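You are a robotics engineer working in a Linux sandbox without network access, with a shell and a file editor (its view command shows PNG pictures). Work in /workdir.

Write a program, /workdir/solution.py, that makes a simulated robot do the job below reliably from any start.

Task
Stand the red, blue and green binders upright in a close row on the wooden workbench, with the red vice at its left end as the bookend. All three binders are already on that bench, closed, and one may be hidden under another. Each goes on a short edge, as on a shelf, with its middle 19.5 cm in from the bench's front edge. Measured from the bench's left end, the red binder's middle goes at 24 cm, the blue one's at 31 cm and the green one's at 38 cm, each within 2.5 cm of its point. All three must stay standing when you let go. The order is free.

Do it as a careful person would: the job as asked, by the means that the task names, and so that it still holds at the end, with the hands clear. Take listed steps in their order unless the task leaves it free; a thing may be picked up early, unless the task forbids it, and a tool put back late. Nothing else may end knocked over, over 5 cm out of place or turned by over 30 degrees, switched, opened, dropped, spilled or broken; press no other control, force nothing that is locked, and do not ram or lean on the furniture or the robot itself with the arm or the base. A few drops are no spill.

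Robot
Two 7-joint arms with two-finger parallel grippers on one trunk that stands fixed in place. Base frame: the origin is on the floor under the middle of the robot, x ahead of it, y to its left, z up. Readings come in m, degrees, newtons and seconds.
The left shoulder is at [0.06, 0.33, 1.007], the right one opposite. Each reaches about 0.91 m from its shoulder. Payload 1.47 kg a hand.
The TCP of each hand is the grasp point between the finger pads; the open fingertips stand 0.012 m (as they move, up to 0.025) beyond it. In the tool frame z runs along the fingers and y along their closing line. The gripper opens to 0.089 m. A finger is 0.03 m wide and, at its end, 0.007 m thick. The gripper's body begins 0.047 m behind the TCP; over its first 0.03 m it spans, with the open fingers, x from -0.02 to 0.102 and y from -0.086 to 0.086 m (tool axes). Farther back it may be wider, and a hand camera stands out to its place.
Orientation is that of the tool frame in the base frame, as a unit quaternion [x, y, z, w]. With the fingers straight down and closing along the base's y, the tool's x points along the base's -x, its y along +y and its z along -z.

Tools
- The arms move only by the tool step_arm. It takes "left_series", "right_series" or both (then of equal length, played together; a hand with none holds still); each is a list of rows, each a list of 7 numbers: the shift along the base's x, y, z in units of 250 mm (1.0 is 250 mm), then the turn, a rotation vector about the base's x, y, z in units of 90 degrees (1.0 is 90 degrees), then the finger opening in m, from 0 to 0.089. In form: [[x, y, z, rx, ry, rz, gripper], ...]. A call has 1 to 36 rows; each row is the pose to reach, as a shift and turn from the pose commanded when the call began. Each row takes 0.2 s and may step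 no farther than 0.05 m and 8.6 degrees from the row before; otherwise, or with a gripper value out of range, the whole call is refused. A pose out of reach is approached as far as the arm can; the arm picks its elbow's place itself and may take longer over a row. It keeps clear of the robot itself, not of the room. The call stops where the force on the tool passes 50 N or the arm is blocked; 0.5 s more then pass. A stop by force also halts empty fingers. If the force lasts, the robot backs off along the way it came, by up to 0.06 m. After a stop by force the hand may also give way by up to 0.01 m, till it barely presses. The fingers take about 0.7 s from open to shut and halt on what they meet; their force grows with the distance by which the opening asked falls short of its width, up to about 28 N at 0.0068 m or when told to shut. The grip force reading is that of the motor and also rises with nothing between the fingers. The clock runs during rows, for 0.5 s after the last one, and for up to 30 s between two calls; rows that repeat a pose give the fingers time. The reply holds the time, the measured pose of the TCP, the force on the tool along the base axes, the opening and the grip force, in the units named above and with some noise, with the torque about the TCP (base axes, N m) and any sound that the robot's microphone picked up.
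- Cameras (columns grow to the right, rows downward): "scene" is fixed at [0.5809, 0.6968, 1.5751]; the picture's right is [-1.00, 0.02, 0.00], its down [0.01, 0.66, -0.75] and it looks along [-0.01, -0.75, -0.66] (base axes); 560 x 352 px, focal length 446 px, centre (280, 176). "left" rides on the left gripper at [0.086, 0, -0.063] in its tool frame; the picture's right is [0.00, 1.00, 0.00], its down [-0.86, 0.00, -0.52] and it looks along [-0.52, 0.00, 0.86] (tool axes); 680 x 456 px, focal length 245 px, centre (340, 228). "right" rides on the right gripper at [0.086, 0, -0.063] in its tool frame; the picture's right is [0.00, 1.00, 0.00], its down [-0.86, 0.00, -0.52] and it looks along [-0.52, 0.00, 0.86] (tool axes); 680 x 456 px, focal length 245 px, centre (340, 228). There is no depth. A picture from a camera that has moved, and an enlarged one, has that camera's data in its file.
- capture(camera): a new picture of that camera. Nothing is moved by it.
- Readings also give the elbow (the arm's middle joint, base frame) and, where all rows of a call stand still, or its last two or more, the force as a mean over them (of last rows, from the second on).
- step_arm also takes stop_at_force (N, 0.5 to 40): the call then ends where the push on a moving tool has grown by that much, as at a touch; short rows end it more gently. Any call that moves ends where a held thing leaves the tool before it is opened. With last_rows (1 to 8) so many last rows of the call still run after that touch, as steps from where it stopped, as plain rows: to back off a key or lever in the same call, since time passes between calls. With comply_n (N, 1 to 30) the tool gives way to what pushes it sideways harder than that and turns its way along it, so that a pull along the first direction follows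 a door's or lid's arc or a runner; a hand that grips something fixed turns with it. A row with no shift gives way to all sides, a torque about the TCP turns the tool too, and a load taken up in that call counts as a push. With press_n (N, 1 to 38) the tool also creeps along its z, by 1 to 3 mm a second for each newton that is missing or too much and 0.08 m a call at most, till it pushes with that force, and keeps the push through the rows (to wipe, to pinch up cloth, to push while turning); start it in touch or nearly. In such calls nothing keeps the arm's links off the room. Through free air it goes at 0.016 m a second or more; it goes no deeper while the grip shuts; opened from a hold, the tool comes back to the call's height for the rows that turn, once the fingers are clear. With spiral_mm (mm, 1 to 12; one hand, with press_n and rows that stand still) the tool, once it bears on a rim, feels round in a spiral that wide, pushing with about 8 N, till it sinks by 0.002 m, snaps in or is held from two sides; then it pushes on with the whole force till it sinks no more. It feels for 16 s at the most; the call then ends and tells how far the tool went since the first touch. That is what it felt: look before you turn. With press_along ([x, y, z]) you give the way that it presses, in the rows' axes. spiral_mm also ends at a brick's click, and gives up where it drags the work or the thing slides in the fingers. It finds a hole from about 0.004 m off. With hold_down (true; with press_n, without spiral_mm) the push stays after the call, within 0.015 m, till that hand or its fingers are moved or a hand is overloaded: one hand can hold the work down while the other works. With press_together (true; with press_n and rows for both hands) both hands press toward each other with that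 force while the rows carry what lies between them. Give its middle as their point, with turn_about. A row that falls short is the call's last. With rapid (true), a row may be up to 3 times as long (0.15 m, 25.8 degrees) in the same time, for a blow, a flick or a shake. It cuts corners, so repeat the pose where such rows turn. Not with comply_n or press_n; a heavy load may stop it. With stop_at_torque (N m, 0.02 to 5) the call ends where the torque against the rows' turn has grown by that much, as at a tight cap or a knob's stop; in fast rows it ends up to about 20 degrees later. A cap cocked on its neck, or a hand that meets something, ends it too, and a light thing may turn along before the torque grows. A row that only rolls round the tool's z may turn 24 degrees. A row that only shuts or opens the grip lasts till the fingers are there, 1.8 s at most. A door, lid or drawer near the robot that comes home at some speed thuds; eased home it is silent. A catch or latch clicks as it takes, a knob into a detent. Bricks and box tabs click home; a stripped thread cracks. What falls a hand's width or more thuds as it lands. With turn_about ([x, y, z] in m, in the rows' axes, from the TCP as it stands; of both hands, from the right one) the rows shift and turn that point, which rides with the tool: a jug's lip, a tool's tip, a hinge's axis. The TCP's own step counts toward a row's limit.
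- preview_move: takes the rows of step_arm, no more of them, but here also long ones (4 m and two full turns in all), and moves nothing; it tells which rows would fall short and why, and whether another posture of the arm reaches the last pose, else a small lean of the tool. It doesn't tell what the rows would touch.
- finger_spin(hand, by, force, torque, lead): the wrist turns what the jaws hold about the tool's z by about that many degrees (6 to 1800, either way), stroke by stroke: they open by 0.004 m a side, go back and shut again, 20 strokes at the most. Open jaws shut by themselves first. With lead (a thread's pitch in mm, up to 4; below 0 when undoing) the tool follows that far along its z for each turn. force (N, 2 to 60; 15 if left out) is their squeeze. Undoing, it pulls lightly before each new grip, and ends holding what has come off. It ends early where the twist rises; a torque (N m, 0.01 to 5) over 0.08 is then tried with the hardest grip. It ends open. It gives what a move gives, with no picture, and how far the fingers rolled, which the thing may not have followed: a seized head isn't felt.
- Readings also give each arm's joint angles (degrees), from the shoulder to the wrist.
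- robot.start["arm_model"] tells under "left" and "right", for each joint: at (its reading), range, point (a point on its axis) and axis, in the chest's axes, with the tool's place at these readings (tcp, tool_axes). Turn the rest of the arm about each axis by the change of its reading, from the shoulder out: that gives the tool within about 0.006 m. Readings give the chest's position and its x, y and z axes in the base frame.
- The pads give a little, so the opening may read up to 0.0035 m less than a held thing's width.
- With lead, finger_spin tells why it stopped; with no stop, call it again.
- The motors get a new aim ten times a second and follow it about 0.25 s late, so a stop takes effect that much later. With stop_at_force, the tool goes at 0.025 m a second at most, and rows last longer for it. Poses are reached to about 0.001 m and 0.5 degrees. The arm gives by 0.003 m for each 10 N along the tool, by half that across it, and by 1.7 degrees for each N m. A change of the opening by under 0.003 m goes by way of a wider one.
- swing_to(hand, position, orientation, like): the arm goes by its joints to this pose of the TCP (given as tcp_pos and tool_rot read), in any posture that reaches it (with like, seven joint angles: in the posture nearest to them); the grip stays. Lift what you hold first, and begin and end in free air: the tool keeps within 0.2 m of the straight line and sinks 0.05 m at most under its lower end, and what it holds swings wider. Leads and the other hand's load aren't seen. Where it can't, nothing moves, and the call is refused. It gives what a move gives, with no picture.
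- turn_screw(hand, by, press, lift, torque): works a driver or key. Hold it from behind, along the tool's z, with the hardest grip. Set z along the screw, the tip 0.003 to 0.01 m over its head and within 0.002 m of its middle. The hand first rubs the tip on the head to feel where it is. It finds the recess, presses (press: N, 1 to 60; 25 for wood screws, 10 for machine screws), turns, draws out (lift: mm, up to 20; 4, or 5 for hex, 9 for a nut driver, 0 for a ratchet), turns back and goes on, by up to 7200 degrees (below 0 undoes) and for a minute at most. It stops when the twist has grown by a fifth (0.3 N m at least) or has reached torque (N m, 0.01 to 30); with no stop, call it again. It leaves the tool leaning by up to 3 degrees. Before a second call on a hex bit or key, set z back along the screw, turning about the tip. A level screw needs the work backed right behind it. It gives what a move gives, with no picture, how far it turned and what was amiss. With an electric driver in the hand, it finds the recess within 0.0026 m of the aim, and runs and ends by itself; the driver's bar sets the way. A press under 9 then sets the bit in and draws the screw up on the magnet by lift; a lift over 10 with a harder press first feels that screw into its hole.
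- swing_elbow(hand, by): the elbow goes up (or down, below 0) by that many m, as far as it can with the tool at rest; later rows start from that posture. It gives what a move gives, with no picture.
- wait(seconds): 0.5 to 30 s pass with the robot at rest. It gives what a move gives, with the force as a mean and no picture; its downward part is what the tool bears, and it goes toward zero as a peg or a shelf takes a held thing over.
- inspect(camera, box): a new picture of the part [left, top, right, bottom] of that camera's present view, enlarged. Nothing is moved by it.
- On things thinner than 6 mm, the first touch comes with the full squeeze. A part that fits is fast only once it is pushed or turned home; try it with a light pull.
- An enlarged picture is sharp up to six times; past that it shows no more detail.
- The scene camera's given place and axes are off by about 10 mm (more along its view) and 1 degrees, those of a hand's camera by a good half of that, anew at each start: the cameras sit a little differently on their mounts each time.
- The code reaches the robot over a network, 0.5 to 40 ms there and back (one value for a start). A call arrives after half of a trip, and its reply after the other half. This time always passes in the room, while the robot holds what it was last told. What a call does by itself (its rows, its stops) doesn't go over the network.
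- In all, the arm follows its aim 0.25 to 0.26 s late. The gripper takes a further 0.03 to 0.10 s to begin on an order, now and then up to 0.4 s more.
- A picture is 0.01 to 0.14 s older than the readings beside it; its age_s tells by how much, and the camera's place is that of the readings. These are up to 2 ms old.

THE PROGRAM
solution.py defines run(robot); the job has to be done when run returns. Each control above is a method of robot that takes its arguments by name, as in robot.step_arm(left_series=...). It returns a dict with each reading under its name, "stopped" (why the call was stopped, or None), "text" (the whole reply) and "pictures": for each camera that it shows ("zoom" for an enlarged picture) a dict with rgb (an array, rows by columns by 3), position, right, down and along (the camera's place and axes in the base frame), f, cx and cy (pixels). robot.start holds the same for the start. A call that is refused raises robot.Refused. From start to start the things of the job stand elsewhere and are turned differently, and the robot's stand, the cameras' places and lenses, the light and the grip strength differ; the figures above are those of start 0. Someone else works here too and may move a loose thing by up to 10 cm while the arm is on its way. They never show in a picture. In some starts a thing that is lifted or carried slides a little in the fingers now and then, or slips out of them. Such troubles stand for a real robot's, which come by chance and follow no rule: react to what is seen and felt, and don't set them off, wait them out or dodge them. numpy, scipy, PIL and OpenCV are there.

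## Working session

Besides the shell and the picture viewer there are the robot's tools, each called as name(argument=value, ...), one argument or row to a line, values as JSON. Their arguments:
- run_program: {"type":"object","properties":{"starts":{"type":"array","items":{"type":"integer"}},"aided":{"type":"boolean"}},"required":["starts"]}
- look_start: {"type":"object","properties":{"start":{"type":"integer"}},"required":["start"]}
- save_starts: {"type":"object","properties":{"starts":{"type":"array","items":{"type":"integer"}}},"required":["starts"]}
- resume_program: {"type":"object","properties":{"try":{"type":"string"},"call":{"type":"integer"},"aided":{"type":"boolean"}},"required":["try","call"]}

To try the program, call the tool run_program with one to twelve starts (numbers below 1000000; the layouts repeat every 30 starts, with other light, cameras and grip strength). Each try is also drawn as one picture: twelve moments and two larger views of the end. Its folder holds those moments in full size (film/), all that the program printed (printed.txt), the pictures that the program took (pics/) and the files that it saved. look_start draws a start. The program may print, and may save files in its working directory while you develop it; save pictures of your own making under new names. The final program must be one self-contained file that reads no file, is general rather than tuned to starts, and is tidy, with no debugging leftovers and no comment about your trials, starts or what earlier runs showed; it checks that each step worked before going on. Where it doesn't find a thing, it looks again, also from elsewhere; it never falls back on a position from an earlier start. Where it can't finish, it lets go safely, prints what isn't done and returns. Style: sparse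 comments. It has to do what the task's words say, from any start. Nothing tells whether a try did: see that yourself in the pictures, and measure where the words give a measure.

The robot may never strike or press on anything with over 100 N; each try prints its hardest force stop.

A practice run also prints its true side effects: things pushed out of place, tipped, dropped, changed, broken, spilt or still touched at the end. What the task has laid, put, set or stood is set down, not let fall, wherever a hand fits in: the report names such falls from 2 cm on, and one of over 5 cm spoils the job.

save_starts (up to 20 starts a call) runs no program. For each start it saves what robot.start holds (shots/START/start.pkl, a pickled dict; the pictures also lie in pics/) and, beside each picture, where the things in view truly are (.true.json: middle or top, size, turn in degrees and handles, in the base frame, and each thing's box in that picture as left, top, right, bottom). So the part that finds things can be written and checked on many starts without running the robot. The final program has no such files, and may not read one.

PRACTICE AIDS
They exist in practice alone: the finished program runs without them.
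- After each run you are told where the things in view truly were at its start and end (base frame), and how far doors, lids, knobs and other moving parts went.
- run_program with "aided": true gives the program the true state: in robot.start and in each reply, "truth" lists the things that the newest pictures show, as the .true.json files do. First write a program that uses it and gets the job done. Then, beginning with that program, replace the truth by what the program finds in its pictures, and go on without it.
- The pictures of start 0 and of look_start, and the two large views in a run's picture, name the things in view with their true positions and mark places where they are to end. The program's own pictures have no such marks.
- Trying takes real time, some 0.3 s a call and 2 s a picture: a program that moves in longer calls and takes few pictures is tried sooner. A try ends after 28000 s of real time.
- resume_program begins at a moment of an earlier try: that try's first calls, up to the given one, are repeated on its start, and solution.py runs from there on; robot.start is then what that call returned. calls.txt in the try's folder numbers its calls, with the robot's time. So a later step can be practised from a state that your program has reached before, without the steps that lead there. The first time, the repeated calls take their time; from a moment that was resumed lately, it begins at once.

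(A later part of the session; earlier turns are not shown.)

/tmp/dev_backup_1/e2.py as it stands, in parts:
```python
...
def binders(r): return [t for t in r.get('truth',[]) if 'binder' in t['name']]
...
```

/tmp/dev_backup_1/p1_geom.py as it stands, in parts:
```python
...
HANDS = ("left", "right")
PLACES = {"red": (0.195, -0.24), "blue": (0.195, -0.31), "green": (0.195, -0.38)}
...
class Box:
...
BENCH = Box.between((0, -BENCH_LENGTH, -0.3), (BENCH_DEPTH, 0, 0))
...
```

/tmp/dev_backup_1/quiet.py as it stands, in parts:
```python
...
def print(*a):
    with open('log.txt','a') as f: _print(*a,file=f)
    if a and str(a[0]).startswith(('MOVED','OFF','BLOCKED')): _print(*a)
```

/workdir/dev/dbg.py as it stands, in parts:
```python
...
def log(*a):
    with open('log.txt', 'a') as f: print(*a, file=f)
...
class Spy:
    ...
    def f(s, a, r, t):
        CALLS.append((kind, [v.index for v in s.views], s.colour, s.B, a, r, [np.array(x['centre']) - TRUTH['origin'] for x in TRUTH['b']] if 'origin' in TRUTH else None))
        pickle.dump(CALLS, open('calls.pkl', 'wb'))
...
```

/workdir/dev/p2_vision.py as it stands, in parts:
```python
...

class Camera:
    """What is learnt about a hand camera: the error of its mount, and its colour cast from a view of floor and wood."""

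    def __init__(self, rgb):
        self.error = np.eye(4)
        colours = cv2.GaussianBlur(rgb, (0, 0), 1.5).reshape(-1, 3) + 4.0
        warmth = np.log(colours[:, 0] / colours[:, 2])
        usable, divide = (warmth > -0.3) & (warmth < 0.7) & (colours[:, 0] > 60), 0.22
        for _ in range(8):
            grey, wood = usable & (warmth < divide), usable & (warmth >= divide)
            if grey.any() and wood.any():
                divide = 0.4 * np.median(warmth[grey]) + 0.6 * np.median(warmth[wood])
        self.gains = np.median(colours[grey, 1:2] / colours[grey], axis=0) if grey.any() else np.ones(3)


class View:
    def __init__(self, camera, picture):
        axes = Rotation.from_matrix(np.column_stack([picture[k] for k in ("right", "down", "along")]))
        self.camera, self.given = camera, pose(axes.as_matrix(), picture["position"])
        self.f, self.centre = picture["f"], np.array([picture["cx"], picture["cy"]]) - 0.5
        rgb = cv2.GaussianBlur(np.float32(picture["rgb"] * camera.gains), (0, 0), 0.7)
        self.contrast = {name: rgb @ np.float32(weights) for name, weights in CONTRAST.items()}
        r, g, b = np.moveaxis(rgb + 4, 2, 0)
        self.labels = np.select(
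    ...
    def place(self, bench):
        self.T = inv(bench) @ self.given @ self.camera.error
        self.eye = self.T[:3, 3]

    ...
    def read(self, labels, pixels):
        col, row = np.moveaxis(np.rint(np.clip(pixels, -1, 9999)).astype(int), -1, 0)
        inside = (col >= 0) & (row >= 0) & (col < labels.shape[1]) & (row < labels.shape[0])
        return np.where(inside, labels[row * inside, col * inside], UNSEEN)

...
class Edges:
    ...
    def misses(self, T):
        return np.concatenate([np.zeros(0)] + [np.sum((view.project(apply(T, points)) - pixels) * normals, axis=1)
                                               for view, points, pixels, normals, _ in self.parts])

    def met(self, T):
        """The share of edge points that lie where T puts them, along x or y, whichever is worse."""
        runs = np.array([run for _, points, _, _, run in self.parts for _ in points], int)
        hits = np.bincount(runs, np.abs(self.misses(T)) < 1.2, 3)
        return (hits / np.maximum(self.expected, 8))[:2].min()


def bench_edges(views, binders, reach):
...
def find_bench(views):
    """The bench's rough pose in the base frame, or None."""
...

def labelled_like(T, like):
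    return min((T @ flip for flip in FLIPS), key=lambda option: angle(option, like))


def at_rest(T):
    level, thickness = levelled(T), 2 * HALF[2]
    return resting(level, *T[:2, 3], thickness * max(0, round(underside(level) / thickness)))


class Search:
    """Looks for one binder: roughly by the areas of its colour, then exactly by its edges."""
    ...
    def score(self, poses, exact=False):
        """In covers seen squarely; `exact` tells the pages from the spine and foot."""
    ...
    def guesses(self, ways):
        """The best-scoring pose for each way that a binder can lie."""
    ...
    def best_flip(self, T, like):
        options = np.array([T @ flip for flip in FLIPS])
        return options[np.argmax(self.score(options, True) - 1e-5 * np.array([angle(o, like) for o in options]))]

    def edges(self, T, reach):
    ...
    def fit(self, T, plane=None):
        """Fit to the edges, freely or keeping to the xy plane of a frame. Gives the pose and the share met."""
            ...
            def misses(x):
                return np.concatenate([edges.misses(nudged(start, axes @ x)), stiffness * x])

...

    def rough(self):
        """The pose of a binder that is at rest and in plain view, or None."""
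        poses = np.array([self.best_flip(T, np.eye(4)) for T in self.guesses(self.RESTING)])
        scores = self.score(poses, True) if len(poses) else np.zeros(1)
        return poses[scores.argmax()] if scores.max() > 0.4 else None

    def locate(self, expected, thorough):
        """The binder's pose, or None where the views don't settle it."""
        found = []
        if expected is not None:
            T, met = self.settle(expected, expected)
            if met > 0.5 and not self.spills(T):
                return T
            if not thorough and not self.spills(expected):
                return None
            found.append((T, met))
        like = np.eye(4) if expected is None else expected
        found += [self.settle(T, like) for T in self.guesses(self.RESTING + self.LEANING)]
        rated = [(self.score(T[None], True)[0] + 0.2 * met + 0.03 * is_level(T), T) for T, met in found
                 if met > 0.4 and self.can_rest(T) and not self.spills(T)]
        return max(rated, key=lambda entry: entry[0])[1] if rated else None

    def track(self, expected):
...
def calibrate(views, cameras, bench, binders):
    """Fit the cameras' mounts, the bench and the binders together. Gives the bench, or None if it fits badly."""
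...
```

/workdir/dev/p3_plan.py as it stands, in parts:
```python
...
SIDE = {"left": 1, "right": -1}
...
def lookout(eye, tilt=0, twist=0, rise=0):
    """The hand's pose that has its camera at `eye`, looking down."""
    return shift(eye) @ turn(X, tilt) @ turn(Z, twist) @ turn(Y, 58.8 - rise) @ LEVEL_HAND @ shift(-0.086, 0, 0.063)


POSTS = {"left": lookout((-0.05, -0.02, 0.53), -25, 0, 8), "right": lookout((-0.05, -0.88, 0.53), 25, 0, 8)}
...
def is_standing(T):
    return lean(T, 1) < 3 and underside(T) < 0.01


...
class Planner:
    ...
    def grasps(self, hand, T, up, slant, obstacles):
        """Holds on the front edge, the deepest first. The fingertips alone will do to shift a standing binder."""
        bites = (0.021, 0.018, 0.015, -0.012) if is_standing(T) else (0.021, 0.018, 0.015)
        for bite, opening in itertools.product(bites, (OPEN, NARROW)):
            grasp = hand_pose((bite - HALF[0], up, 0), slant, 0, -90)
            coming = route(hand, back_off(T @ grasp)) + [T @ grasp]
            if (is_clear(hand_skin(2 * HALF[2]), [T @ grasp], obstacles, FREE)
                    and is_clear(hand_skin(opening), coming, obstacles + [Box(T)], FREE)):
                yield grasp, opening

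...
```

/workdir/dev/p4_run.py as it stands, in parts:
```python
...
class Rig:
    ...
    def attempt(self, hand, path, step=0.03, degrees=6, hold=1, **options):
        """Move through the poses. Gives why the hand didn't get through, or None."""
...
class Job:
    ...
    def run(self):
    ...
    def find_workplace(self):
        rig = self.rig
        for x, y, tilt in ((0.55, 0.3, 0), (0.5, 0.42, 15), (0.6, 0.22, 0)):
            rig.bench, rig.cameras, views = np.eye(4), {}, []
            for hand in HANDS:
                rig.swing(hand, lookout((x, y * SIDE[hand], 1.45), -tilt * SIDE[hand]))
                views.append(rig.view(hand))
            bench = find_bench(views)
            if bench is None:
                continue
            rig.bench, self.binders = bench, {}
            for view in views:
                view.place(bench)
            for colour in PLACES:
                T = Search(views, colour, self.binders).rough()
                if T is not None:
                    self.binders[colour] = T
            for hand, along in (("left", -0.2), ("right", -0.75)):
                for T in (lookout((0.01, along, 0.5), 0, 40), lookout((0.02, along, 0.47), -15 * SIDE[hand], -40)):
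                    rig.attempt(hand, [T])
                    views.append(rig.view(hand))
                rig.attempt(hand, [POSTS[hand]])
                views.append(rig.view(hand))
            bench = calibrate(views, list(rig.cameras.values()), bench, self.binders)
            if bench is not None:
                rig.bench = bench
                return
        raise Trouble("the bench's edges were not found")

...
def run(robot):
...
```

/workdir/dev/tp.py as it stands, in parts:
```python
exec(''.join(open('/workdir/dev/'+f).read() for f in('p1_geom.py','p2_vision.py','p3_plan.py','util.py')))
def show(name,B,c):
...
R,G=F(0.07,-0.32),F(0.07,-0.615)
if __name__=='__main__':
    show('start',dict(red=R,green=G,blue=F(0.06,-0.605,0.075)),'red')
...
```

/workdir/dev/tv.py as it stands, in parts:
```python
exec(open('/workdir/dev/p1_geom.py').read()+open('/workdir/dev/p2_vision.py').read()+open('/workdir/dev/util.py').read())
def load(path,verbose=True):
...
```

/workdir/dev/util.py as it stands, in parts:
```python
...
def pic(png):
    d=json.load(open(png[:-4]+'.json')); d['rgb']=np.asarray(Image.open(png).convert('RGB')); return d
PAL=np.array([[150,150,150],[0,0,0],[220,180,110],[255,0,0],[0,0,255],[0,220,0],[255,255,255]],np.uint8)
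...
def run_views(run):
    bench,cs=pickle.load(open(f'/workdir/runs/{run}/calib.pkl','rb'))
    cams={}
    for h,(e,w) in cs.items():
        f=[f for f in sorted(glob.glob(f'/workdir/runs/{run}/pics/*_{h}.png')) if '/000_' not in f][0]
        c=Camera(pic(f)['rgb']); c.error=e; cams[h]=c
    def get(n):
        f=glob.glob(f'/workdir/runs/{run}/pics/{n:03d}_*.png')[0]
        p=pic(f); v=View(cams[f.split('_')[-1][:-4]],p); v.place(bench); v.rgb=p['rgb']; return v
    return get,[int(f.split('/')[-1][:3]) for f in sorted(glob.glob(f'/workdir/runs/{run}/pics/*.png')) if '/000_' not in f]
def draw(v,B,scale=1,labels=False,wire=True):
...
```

View /tmp/a.png

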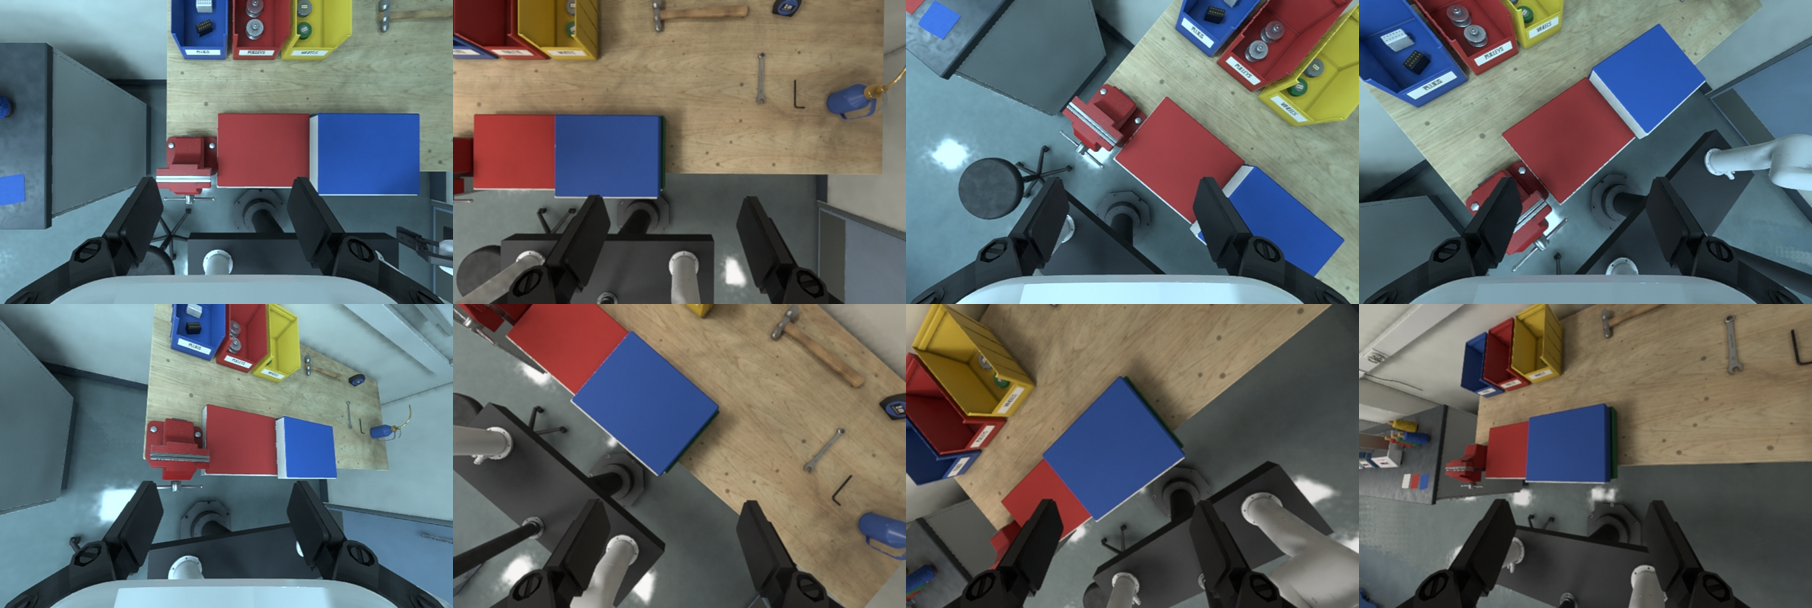

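```bash
cd /workdir; python3 - <<'E'
p='dev/p2_vision.py'; s=open(p).read()
old=s[s.index('class Camera:'):s.index('class View:')]
new='''class Camera:
    """What is learnt about a hand camera: the error of its mount, and the gains that undo its colour cast."""

    def __init__(self, rgb):
        self.error = np.eye(4)
        colours = cv2.GaussianBlur(rgb, (0, 0), 1.5).reshape(-1, 3) + 4.0
        colours = colours[(colours[:, 1] > 50) & (colours.max(axis=1) < 250)]
        counts, ticks, _ = np.histogram2d(*np.log(colours[:, ::2] / colours[:, 1:2]).T, 140, [(-0.7, 0.7)] * 2)
        counts = cv2.GaussianBlur(counts, (0, 0), 3)
        # The grey floor and the wood make two peaks, a fixed step apart in red and blue.
        both = counts * np.roll(counts, (-17, 22), axis=(0, 1))
        red, blue = (ticks[k] + 0.005 for k in np.unravel_index(both.argmax(), both.shape))
        self.gains = np.exp([-red, 0, -blue])


'''
s=s.replace(old,new); open(p,'w').write(s)
p='dev/p3_plan.py'; s=open(p).read()
s=s.replace("bites = (0.021, 0.018, 0.015, -0.012) if is_standing(T) else (0.021, 0.018, 0.015)","bites = (0.021, 0.015, -0.012) if is_standing(T) else (0.021, 0.018, 0.015, 0.012)")
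open(p,'w').write(s)
E
cat > dev/tv2.py <<'E'
exec(''.join(open('/workdir/dev/'+f).read() for f in('p1_geom.py','p2_vision.py','p3_plan.py','util.py')))
def test(run):
    fs=[f for f in sorted(glob.glob(f'/workdir/runs/{run}/pics/*.png')) if '/000_' not in f][:8]
    v=[(f.split('_')[-1][:-4],pic(f)) for f in fs]
    cams={h:Camera(p['rgb']) for h,p in v[:2]}
    views=[View(cams[h],p) for h,p in v]; t=time.time()
    bench=find_bench(views[:2])
    if bench is None: print(run,'NO BENCH'); return
    rough=bench[:2,3].copy()
    for w in views: w.place(bench)
    B={}
    for c in PLACES:
        T=Search(views[:2],c,B).rough()
        if T is not None: B[c]=T
    R={c:T[:3,3].round(3) for c,T in B.items()}
    b2=calibrate(views,list(cams.values()),bench,B)
    rim=bench_edges(views,[Box(T) for T in B.values()],3)
    err=lambda p:((p-np.round((p-(0.03,0))/0.05)*0.05-(0.03,0))*1000).round(1)
    print(run,*[c.gains.round(2)[::2] for c in cams.values()],'rough',err(rough),'fine',None if b2 is None else (err(b2[:2,3]).tolist(),float(np.degrees(b2[1,0]).round(2))),'rim',rim.met(np.eye(4)).round(2),
      *[(c[0],float(Search(views,c,B).edges(T,3).met(T).round(2))) for c,T in B.items()],round(time.time()-t,1),R if b2 is None else '')
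if __name__=='__main__':
    for r in sys.argv[1:]: test(r)
E
(cd runs; ls -d 014_* 015_* 017_*) | OMP_NUM_THREADS=1 xargs -P2 -n5 python3 dev/tv2.py
```

```text
015_start3 [1.01 1.02] [1.05 1.01] rough [13.9 -9.7] fine ([0.7, -2.6], -0.07) rim 0.81 ('r', 0.87) ('b', 0.84) 6.7 
015_start4 [0.92 1.09] [1.01 1.06] rough [ 8.4 -9.7] fine None rim 0.82 ('r', 0.29) ('b', 0.95) 6.2 {'red': array([ 0.053, -0.295,  0.075]), 'blue': array([ 0.037, -0.589,  0.075])}
015_start7 [1.09 1.01] [1.03 1.06] rough [-5. -5.] fine ([0.6, -1.2], -0.05) rim 0.8 ('r', 0.89) ('b', 0.93) 7.2 
015_start8 [1.08 1.02] [1.03 1.05] rough [23.1  9.5] fine None rim 0.72 ('r', 0.21) ('b', 0.96) 7.7 {'red': array([ 0.035, -0.301,  0.075]), 'blue': array([ 0.032, -0.623,  0.075])}
017_start142 [1.02 1.03] [1.08 1.01] rough [ 8.5 -4.2] fine None rim 0.8 ('r', 0.21) ('b', 0.82) 10.1 {'red': array([ 0.062, -0.302,  0.075]), 'blue': array([ 0.065, -0.601,  0.075])}
014_start2 [1.03 1.01] [1.   1.04] rough [  0. -15.] fine None rim 0.75 ('r', 0.34) ('b', 0.22) 11.3 {'red': array([ 0.065, -0.297,  0.025]), 'blue': array([ 0.06 , -0.615,  0.025])}
014_start5 [1.02 1.04] [1.09 1.02] rough [5. 0.] fine ([-0.5, -1.3], 0.06) rim 0.72 ('r', 0.82) ('b', 0.81) 6.1 
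015_start0 [1.   1.06] [1.   1.06] rough [9.4 4.9] fine ([1.4, -0.5], -0.1) rim 0.72 ('r', 0.81) ('b', 0.86) 7.1 
015_start1 [1.06 1.01] [1.06 0.99] rough [23.1 11.3] fine ([0.8, -2.3], -0.19) rim 0.79 ('r', 0.84) ('b', 0.82) 9.2 
015_start22 [1.03 1.07] [1.01 1.1 ] rough [10. -5.] fine ([0.9, -0.4], -0.16) rim 0.82 ('r', 0.88) ('b', 0.94) 7.1 
017_start233 [1.32 0.91] [1.06 1.04] rough [-9.3 -0.9] fine ([-0.8, 0.8], 0.06) rim 0.85 ('r', 0.84) ('b', 0.86) 7.6 
017_start248 [1.02 1.06] [1.05 1.02] rough [ 13.8 -15.2] fine ([-1.8, -1.7], 0.39) rim 0.77 ('r', 0.9) ('b', 0.84) 6.7 
017_start157 [1.04 1.06] [1.02 1.06] rough [ 0. -5.] fine ([0.6, -0.6], -0.1) rim 0.79 ('r', 0.84) ('b', 0.94) 6.8 
017_start169 [1.04 1.05] [1.08 1.03] rough [  0. -10.] fine None rim 0.74 ('r', 0.31) ('b', 0.83) 6.7 {'red': array([ 0.057, -0.292,  0.075]), 'blue': array([ 0.042, -0.608,  0.075])}
017_start184 [1.   1.06] [1.11 1.06] rough [8.6 5.3] fine ([-0.2, 0.1], -0.04) rim 0.84 ('r', 0.81) ('b', 0.78) 5.4 
017_start201 [1.04 1.04] [1.06 1.04] rough [ 3.9 -0.1] fine ([1.2, -0.6], -0.03) rim 0.73 ('r', 0.84) ('b', 0.81) 6.6 
017_start216 [1.01 1.03] [1.02 1.04] rough [ 0. -5.] fine ([0.0, 0.2], -0.0) rim 0.85 ('r', 0.85) ('b', 0.89) 6.1 
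```

save_starts(
  starts=[1000,1001,1002,1003,1004,1005,1006,1007,1008,1009,1010,1011,1012,1013,1014,1015,1016,1017,1018,1019],
)

```text
shots/1000: start.pkl, pics/000_scene.true.json, pics/000_right.true.json, pics/000_left.true.json
shots/1001: start.pkl, pics/000_scene.true.json, pics/000_right.true.json, pics/000_left.true.json
shots/1002: start.pkl, pics/000_scene.true.json, pics/000_right.true.json, pics/000_left.true.json
shots/1003: start.pkl, pics/000_scene.true.json, pics/000_right.true.json, pics/000_left.true.json
shots/1004: start.pkl, pics/000_scene.true.json, pics/000_right.true.json, pics/000_left.true.json
shots/1005: start.pkl, pics/000_scene.true.json, pics/000_right.true.json, pics/000_left.true.json
shots/1006: start.pkl, pics/000_scene.true.json, pics/000_right.true.json, pics/000_left.true.json
shots/1007: start.pkl, pics/000_scene.true.json, pics/000_right.true.json, pics/000_left.true.json
shots/1008: start.pkl, pics/000_scene.true.json, pics/000_right.true.json, pics/000_left.true.json
shots/1009: start.pkl, pics/000_scene.true.json, pics/000_right.true.json, pics/000_left.true.json
shots/1010: start.pkl, pics/000_scene.true.json, pics/000_right.true.json, pics/000_left.true.json
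shots/1011: start.pkl, pics/000_scene.true.json, pics/000_right.true.json, pics/000_left.true.json
shots/1012: start.pkl, pics/000_scene.true.json, pics/000_right.true.json, pics/000_left.true.json
shots/1013: start.pkl, pics/000_scene.true.json, pics/000_right.true.json, pics/000_left.true.json
shots/1014: start.pkl, pics/000_scene.true.json, pics/000_right.true.json, pics/000_left.true.json
shots/1015: start.pkl, pics/000_scene.true.json, pics/000_right.true.json, pics/000_left.true.json
shots/1016: start.pkl, pics/000_scene.true.json, pics/000_right.true.json, pics/000_left.true.json
shots/1017: start.pkl, pics/000_scene.true.json, pics/000_right.true.json, pics/000_left.true.json
shots/1018: start.pkl, pics/000_scene.true.json, pics/000_right.true.json, pics/000_left.true.json
shots/1019: start.pkl, pics/000_scene.true.json, pics/000_right.true.json, pics/000_left.true.json
```

```bash
cd /workdir; cat > dev/tv3.py <<'E'
exec(''.join(open('/workdir/dev/'+f).read() for f in('p1_geom.py','p2_vision.py','p3_plan.py','util.py')))
np.set_printoptions(precision=2)
def test(run):
    fs=[f for f in sorted(glob.glob(f'/workdir/runs/{run}/pics/*.png')) if '/000_' not in f][:8]
    v=[(f.split('_')[-1][:-4],pic(f)) for f in fs]
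    cams={h:Camera(p['rgb']) for h,p in v[:2]}
    views=[View(cams[h],p) for h,p in v]
    bench=find_bench(views[:2])
    for w in views: w.place(bench)
    out=[]
    for sel in ([0,1],[0,1,4,7],range(8)):
        t=time.time()
        for c in ('red','blue'):
            S=Search([views[i] for i in sel],c,{})
            P=np.array([S.best_flip(T,np.eye(4)) for T in S.guesses(S.RESTING[:3])]); out.append(S.score(P,True)/len(sel))
        out.append(f"{time.time()-t:.0f}s |")
    print(run[4:].ljust(9),*out)
for r in sys.argv[1:]: test(r)
E
(cd runs; ls -d 014_* 015_* 017_*) | OMP_NUM_THREADS=1 xargs -P2 -n9 python3 dev/tv3.py
```

```text
start142  [0.41 0.41 0.32] [0.5  0.53 0.47] 1s | [0.38 0.32 0.22] [0.42 0.51 0.4 ] 2s | [0.45 0.38 0.28] [0.49 0.59 0.46] 3s |
start157  [0.4  0.37 0.25] [0.47 0.58 0.55] 1s | [0.33 0.27 0.21] [0.42 0.56 0.44] 2s | [0.4  0.37 0.28] [0.48 0.62 0.51] 3s |
start169  [0.36 0.37 0.22] [0.46 0.55 0.42] 1s | [0.36 0.31 0.18] [0.41 0.49 0.35] 2s | [0.44 0.35 0.28] [0.51 0.61 0.42] 3s |
start184  [0.42 0.35 0.29] [0.52 0.69 0.53] 1s | [0.37 0.27 0.22] [0.46 0.54 0.39] 2s | [0.42 0.35 0.27] [0.57 0.65 0.47] 3s |
start201  [0.39 0.36 0.25] [0.44 0.58 0.45] 1s | [0.33 0.31 0.22] [0.43 0.51 0.4 ] 2s | [0.42 0.34 0.27] [0.54 0.63 0.46] 3s |
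start216  [0.43 0.4  0.22] [0.45 0.56 0.47] 1s | [0.36 0.3  0.22] [0.41 0.51 0.4 ] 2s | [0.41 0.38 0.3 ] [0.46 0.67 0.44] 3s |
start233  [0.42 0.36 0.32] [0.52 0.57 0.42] 1s | [0.32 0.28 0.24] [0.42 0.56 0.4 ] 2s | [0.39 0.35 0.28] [0.52 0.66 0.44] 3s |
start248  [0.4  0.35 0.21] [0.46 0.54 0.48] 1s | [0.3  0.29 0.22] [0.42 0.54 0.37] 2s | [0.39 0.37 0.31] [0.5  0.64 0.45] 4s |
start2    [0.45 0.38 0.33] [0.58 0.58 0.45] 1s | [0.36 0.27 0.19] [0.46 0.54 0.39] 2s | [0.42 0.36 0.27] [0.54 0.65 0.43] 3s |
start5    [0.37 0.33 0.27] [0.45 0.55 0.44] 1s | [0.38 0.29 0.22] [0.4  0.5  0.38] 2s | [0.41 0.34 0.26] [0.54 0.63 0.45] 3s |
start0    [0.39 0.34 0.22] [0.46 0.55 0.39] 1s | [0.32 0.32 0.17] [0.42 0.53 0.36] 2s | [0.44 0.38 0.29] [0.52 0.65 0.42] 3s |
start1    [0.45 0.38 0.32] [0.55 0.56 0.45] 1s | [0.37 0.37 0.2 ] [0.46 0.52 0.38] 2s | [0.45 0.39 0.27] [0.54 0.59 0.4 ] 3s |
start22   [0.46 0.39 0.29] [0.52 0.57 0.51] 1s | [0.38 0.27 0.21] [0.4  0.6  0.42] 2s | [0.44 0.35 0.3 ] [0.51 0.65 0.47] 4s |
start3    [0.41 0.39 0.23] [0.5  0.56 0.42] 1s | [0.34 0.28 0.23] [0.44 0.53 0.36] 2s | [0.43 0.36 0.27] [0.59 0.63 0.39] 4s |
start4    [0.37 0.39 0.27] [0.4  0.59 0.51] 1s | [0.33 0.29 0.24] [0.39 0.52 0.42] 2s | [0.43 0.38 0.3 ] [0.43 0.54 0.5 ] 3s |
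start7    [0.44 0.39 0.31] [0.49 0.61 0.44] 1s | [0.38 0.3  0.23] [0.42 0.5  0.37] 2s | [0.45 0.35 0.29] [0.54 0.64 0.44] 4s |
start8    [0.38 0.41 0.3 ] [0.44 0.53 0.45] 1s | [0.35 0.29 0.21] [0.37 0.51 0.39] 2s | [0.43 0.37 0.28] [0.53 0.6  0.44] 3s |
```

```bash
cd /workdir; python3 - <<'E'
def rep(a,b):
    global s
    assert s.count(a)==1,(a,s.count(a)); s=s.replace(a,b)
def between(a,b,new):
    global s
    i=s.index(a); j=s.index(b,i); s=s[:i]+new+s[j:]
p='dev/p2_vision.py'; s=open(p).read()
rep("    def met(self, T):","    def met(self, T, pixels=1.2):")
rep("np.abs(self.misses(T)) < 1.2, 3)","np.abs(self.misses(T)) < pixels, 3)")
between("    def rough(self):","    def locate(",'''    def rough(self):
        """The pose of a binder that is at rest and in plain view, or None. The cameras may be a little off."""
        rated = []
        for T in self.guesses(self.RESTING):
            T = at_rest(self.fit(self.best_flip(T, np.eye(4)), np.eye(4))[0])
            area = self.score(T[None], True)[0] / len(self.views)
            if area > 0.2:
                rated.append((area + self.edges(T, 9).met(T, 4), T))
        return best_of(rated)

''')
rep("        return max(rated, key=lambda entry: entry[0])[1] if rated else None\n","        return best_of(rated)\n")
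rep("def labelled_like(",'''def best_of(rated):
    return max(rated, key=lambda entry: entry[0])[1] if rated else None


def labelled_like(''')
open(p,'w').write(s)
p='dev/p4_run.py'; s=open(p).read()
between("            rig.bench, self.binders = bench, {}","            bench = calibrate(",'''            rig.bench, self.binders = bench, {}
            for view in views:
                view.place(bench)
            for hand, along in (("left", -0.2), ("right", -0.75)):
                for T in (lookout((0.01, along, 0.5), 0, 40), lookout((0.02, along, 0.47), -15 * SIDE[hand], -40)):
                    rig.attempt(hand, [T])
                    views.append(rig.view(hand))
                rig.attempt(hand, [POSTS[hand]])
                views.append(rig.view(hand))
            for colour in PLACES:
                T = Search(views, colour, self.binders).rough()
                if T is not None:
                    self.binders[colour] = T
''')
open(p,'w').write(s)
p='dev/tv2.py'; s=open(p).read()
rep("Search(views[:2],c,B).rough()","Search(views,c,B).rough()")
rep("def test(run):","""M=[]
_b=best_of
def best_of(r):
    M.append(np.round(sorted([x[0] for x in r])[::-1][:2],2)); return _b(r)
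def test(run):
    M.clear()""")
rep("R if b2 is None else ''","*M,R if b2 is None else ''")
open(p,'w').write(s)
E
(cd runs; ls -d 014_* 015_* 017_*) | OMP_NUM_THREADS=1 xargs -P2 -n9 python3 dev/tv2.py
```

```text
017_start142 [1.02 1.03] [1.08 1.01] rough [ 8.5 -4.2] fine ([-0.7, -1.9], -0.07) rim 0.81 ('r', 0.92) ('b', 0.79) 27.1 [1.05 1.05] [1.53 1.21] [] 
017_start157 [1.04 1.06] [1.02 1.06] rough [ 0. -5.] fine ([0.6, -0.6], -0.1) rim 0.79 ('r', 0.84) ('b', 0.94) 32.7 [0.96 0.92] [1.15 0.83] [] 
017_start169 [1.04 1.05] [1.08 1.03] rough [  0. -10.] fine ([0.1, -0.8], -0.06) rim 0.72 ('r', 0.93) ('b', 0.83) 37.5 [0.9  0.55] [1.27 1.26] [] 
017_start184 [1.   1.06] [1.11 1.06] rough [8.6 5.3] fine ([-0.2, 0.1], -0.04) rim 0.84 ('r', 0.81) ('b', 0.79) 38.8 [0.98 0.53] [1.35 1.17] [] 
017_start201 [1.04 1.04] [1.06 1.04] rough [ 3.9 -0.1] fine ([1.2, -0.6], -0.03) rim 0.73 ('r', 0.84) ('b', 0.81) 42.6 [0.83 0.82] [1.38 1.16] [] 
017_start216 [1.01 1.03] [1.02 1.04] rough [ 0. -5.] fine ([0.0, 0.2], -0.0) rim 0.85 ('r', 0.85) ('b', 0.89) 33.7 [1.03 0.59] [1.65 1.65] [] 
017_start233 [1.32 0.91] [1.06 1.04] rough [-9.3 -0.9] fine ([-0.8, 0.8], 0.06) rim 0.85 ('r', 0.84) ('b', 0.85) 30.1 [0.98 0.98] [1.5  1.26] [] 
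017_start248 [1.02 1.06] [1.05 1.02] rough [ 13.8 -15.2] fine ([-1.8, -1.7], 0.39) rim 0.77 ('r', 0.9) ('b', 0.84) 34.3 [0.91 0.61] [1.49 1.49] [] 
014_start2 [1.03 1.01] [1.   1.04] rough [  0. -15.] fine ([-1.5, -1.2], 0.01) rim 0.79 ('r', 0.88) ('b', 0.85) 30.5 [0.86 0.63] [1.34 1.34] [] 
014_start5 [1.02 1.04] [1.09 1.02] rough [5. 0.] fine ([-0.5, -1.3], 0.06) rim 0.72 ('r', 0.82) ('b', 0.81) 32.2 [1.03 0.5 ] [1.55 1.55] [] 
015_start0 [1.   1.06] [1.   1.06] rough [9.4 4.9] fine ([1.4, -0.5], -0.1) rim 0.72 ('r', 0.81) ('b', 0.86) 42.6 [0.97 0.74] [1.46 1.45] [] 
015_start1 [1.06 1.01] [1.06 0.99] rough [23.1 11.3] fine ([0.8, -2.3], -0.19) rim 0.79 ('r', 0.84) ('b', 0.82) 32.8 [0.94 0.55] [1.11 1.09] [] 
015_start22 [1.03 1.07] [1.01 1.1 ] rough [10. -5.] fine ([0.9, -0.4], -0.16) rim 0.82 ('r', 0.88) ('b', 0.94) 37.1 [1.   0.62] [1.2  1.19] [] 
015_start3 [1.01 1.02] [1.05 1.01] rough [13.9 -9.7] fine ([0.7, -2.6], -0.07) rim 0.81 ('r', 0.87) ('b', 0.84) 38.7 [0.84 0.61] [1.14 0.81] [] 
015_start4 [0.92 1.09] [1.01 1.06] rough [ 8.4 -9.7] fine ([-0.9, -0.6], 0.07) rim 0.82 ('r', 0.87) ('b', 0.94) 32.7 [0.9  0.86] [1.39 1.24] [] 
015_start7 [1.09 1.01] [1.03 1.06] rough [-5. -5.] fine ([0.6, -1.2], -0.05) rim 0.8 ('r', 0.89) ('b', 0.93) 31.2 [1.02 0.56] [1.57 1.31] [] 
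015_start8 [1.08 1.02] [1.03 1.05] rough [23.1  9.5] fine ([1.5, -1.0], 0.03) rim 0.72 ('r', 0.81) ('b', 0.96) 28.6 [1.   0.61] [1.59 1.59] [] 
```

```bash
cd /workdir; cat > dev/v5.py <<'E'
exec(''.join(open('/workdir/dev/'+f).read() for f in('p1_geom.py','p2_vision.py','p3_plan.py','util.py')))
rows=[]
for d in sorted(glob.glob('shots/*'),key=lambda d:int(d.split('/')[1])):
    for h in HANDS:
        p=pic(f'{d}/pics/000_{h}.png'); rgb=p['rgb']
        f=np.concatenate([rgb[330:370,150:190].reshape(-1,3),rgb[330:370,470:500].reshape(-1,3)]).mean(0)
        noise=np.std(rgb[330:370,150:190].astype(float)-cv2.GaussianBlur(rgb.astype(float),(0,0),2)[330:370,150:190])
        rows.append((d,h,Camera(rgb).gains,f,rgb.mean(),noise,p))
G=np.array([r[2] for r in rows]); print(len(rows),np.percentile(G[:,0],[0,5,50,95,100]),np.percentile(G[:,2],[0,5,50,95,100]),np.percentile([r[4] for r in rows],[0,5,50,95,100]),np.percentile([r[5] for r in rows],[0,5,50,95,100]))
keys=[lambda r:r[2][0],lambda r:-r[2][0],lambda r:r[2][2],lambda r:-r[2][2],lambda r:r[4],lambda r:-r[4],lambda r:-r[5],lambda r:r[5]]
ims=[];labs=[]
for k in keys:
    r=min(rows,key=k); print(r[:6]); v=View(Camera(r[6]['rgb']),r[6]); ims.append(cv2.resize(r[6]['rgb'],(453,304),interpolation=cv2.INTER_AREA)); labs.append(cv2.resize(PAL[v.labels],(453,304),interpolation=cv2.INTER_AREA))
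Image.fromarray(np.vstack([np.hstack(ims[:4]),np.hstack(labs[:4]),np.hstack(ims[4:]),np.hstack(labs[4:])])).save('/tmp/a.png')
E
python3 dev/v5.py
```

```text
120 [0.9277 0.9851 1.0356 1.0887 1.1219] [0.9656 0.9851 1.046  1.0887 1.0997] [ 78.156   88.1362 103.4121 125.5652 134.6836] [ 1.4502  4.0933 10.4014 17.8303 22.8729]
('shots/4', 'left', array([0.9277, 1.    , 1.0887]), array([86.9779, 73.4396, 69.1575]), np.float64(102.38634115927073), np.float64(13.00989572404285))
('shots/18', 'right', array([1.1219, 1.    , 0.9753]), array([51.6254, 52.6675, 50.3143]), np.float64(103.40900520295838), np.float64(11.713876853586466))
('shots/20', 'left', array([1.1219, 1.    , 0.9656]), array([32.3025, 34.6114, 40.4004]), np.float64(94.86878117475061), np.float64(4.038335298280133))
('shots/22', 'right', array([1.0151, 1.    , 1.0997]), array([63.1593, 56.4061, 45.5118]), np.float64(106.70350662194703), np.float64(13.939103356440874))
('shots/1019', 'left', array([1.0565, 1.    , 1.046 ]), array([33.4786, 36.7775, 46.5461]), np.float64(78.15595867733059), np.float64(11.442764603311693))
('shots/13', 'left', array([1.0151, 1.    , 1.0253]), array([82.4921, 76.325 , 76.55  ]), np.float64(134.68356230650156), np.float64(22.872945484883715))
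('shots/13', 'left', array([1.0151, 1.    , 1.0253]), array([82.4921, 76.325 , 76.55  ]), np.float64(134.68356230650156), np.float64(22.872945484883715))
('shots/20', 'right', array([1.0356, 1.    , 1.0151]), array([32.6736, 31.3621, 31.1664]), np.float64(88.14307060543516), np.float64(1.4502083346261854))
```

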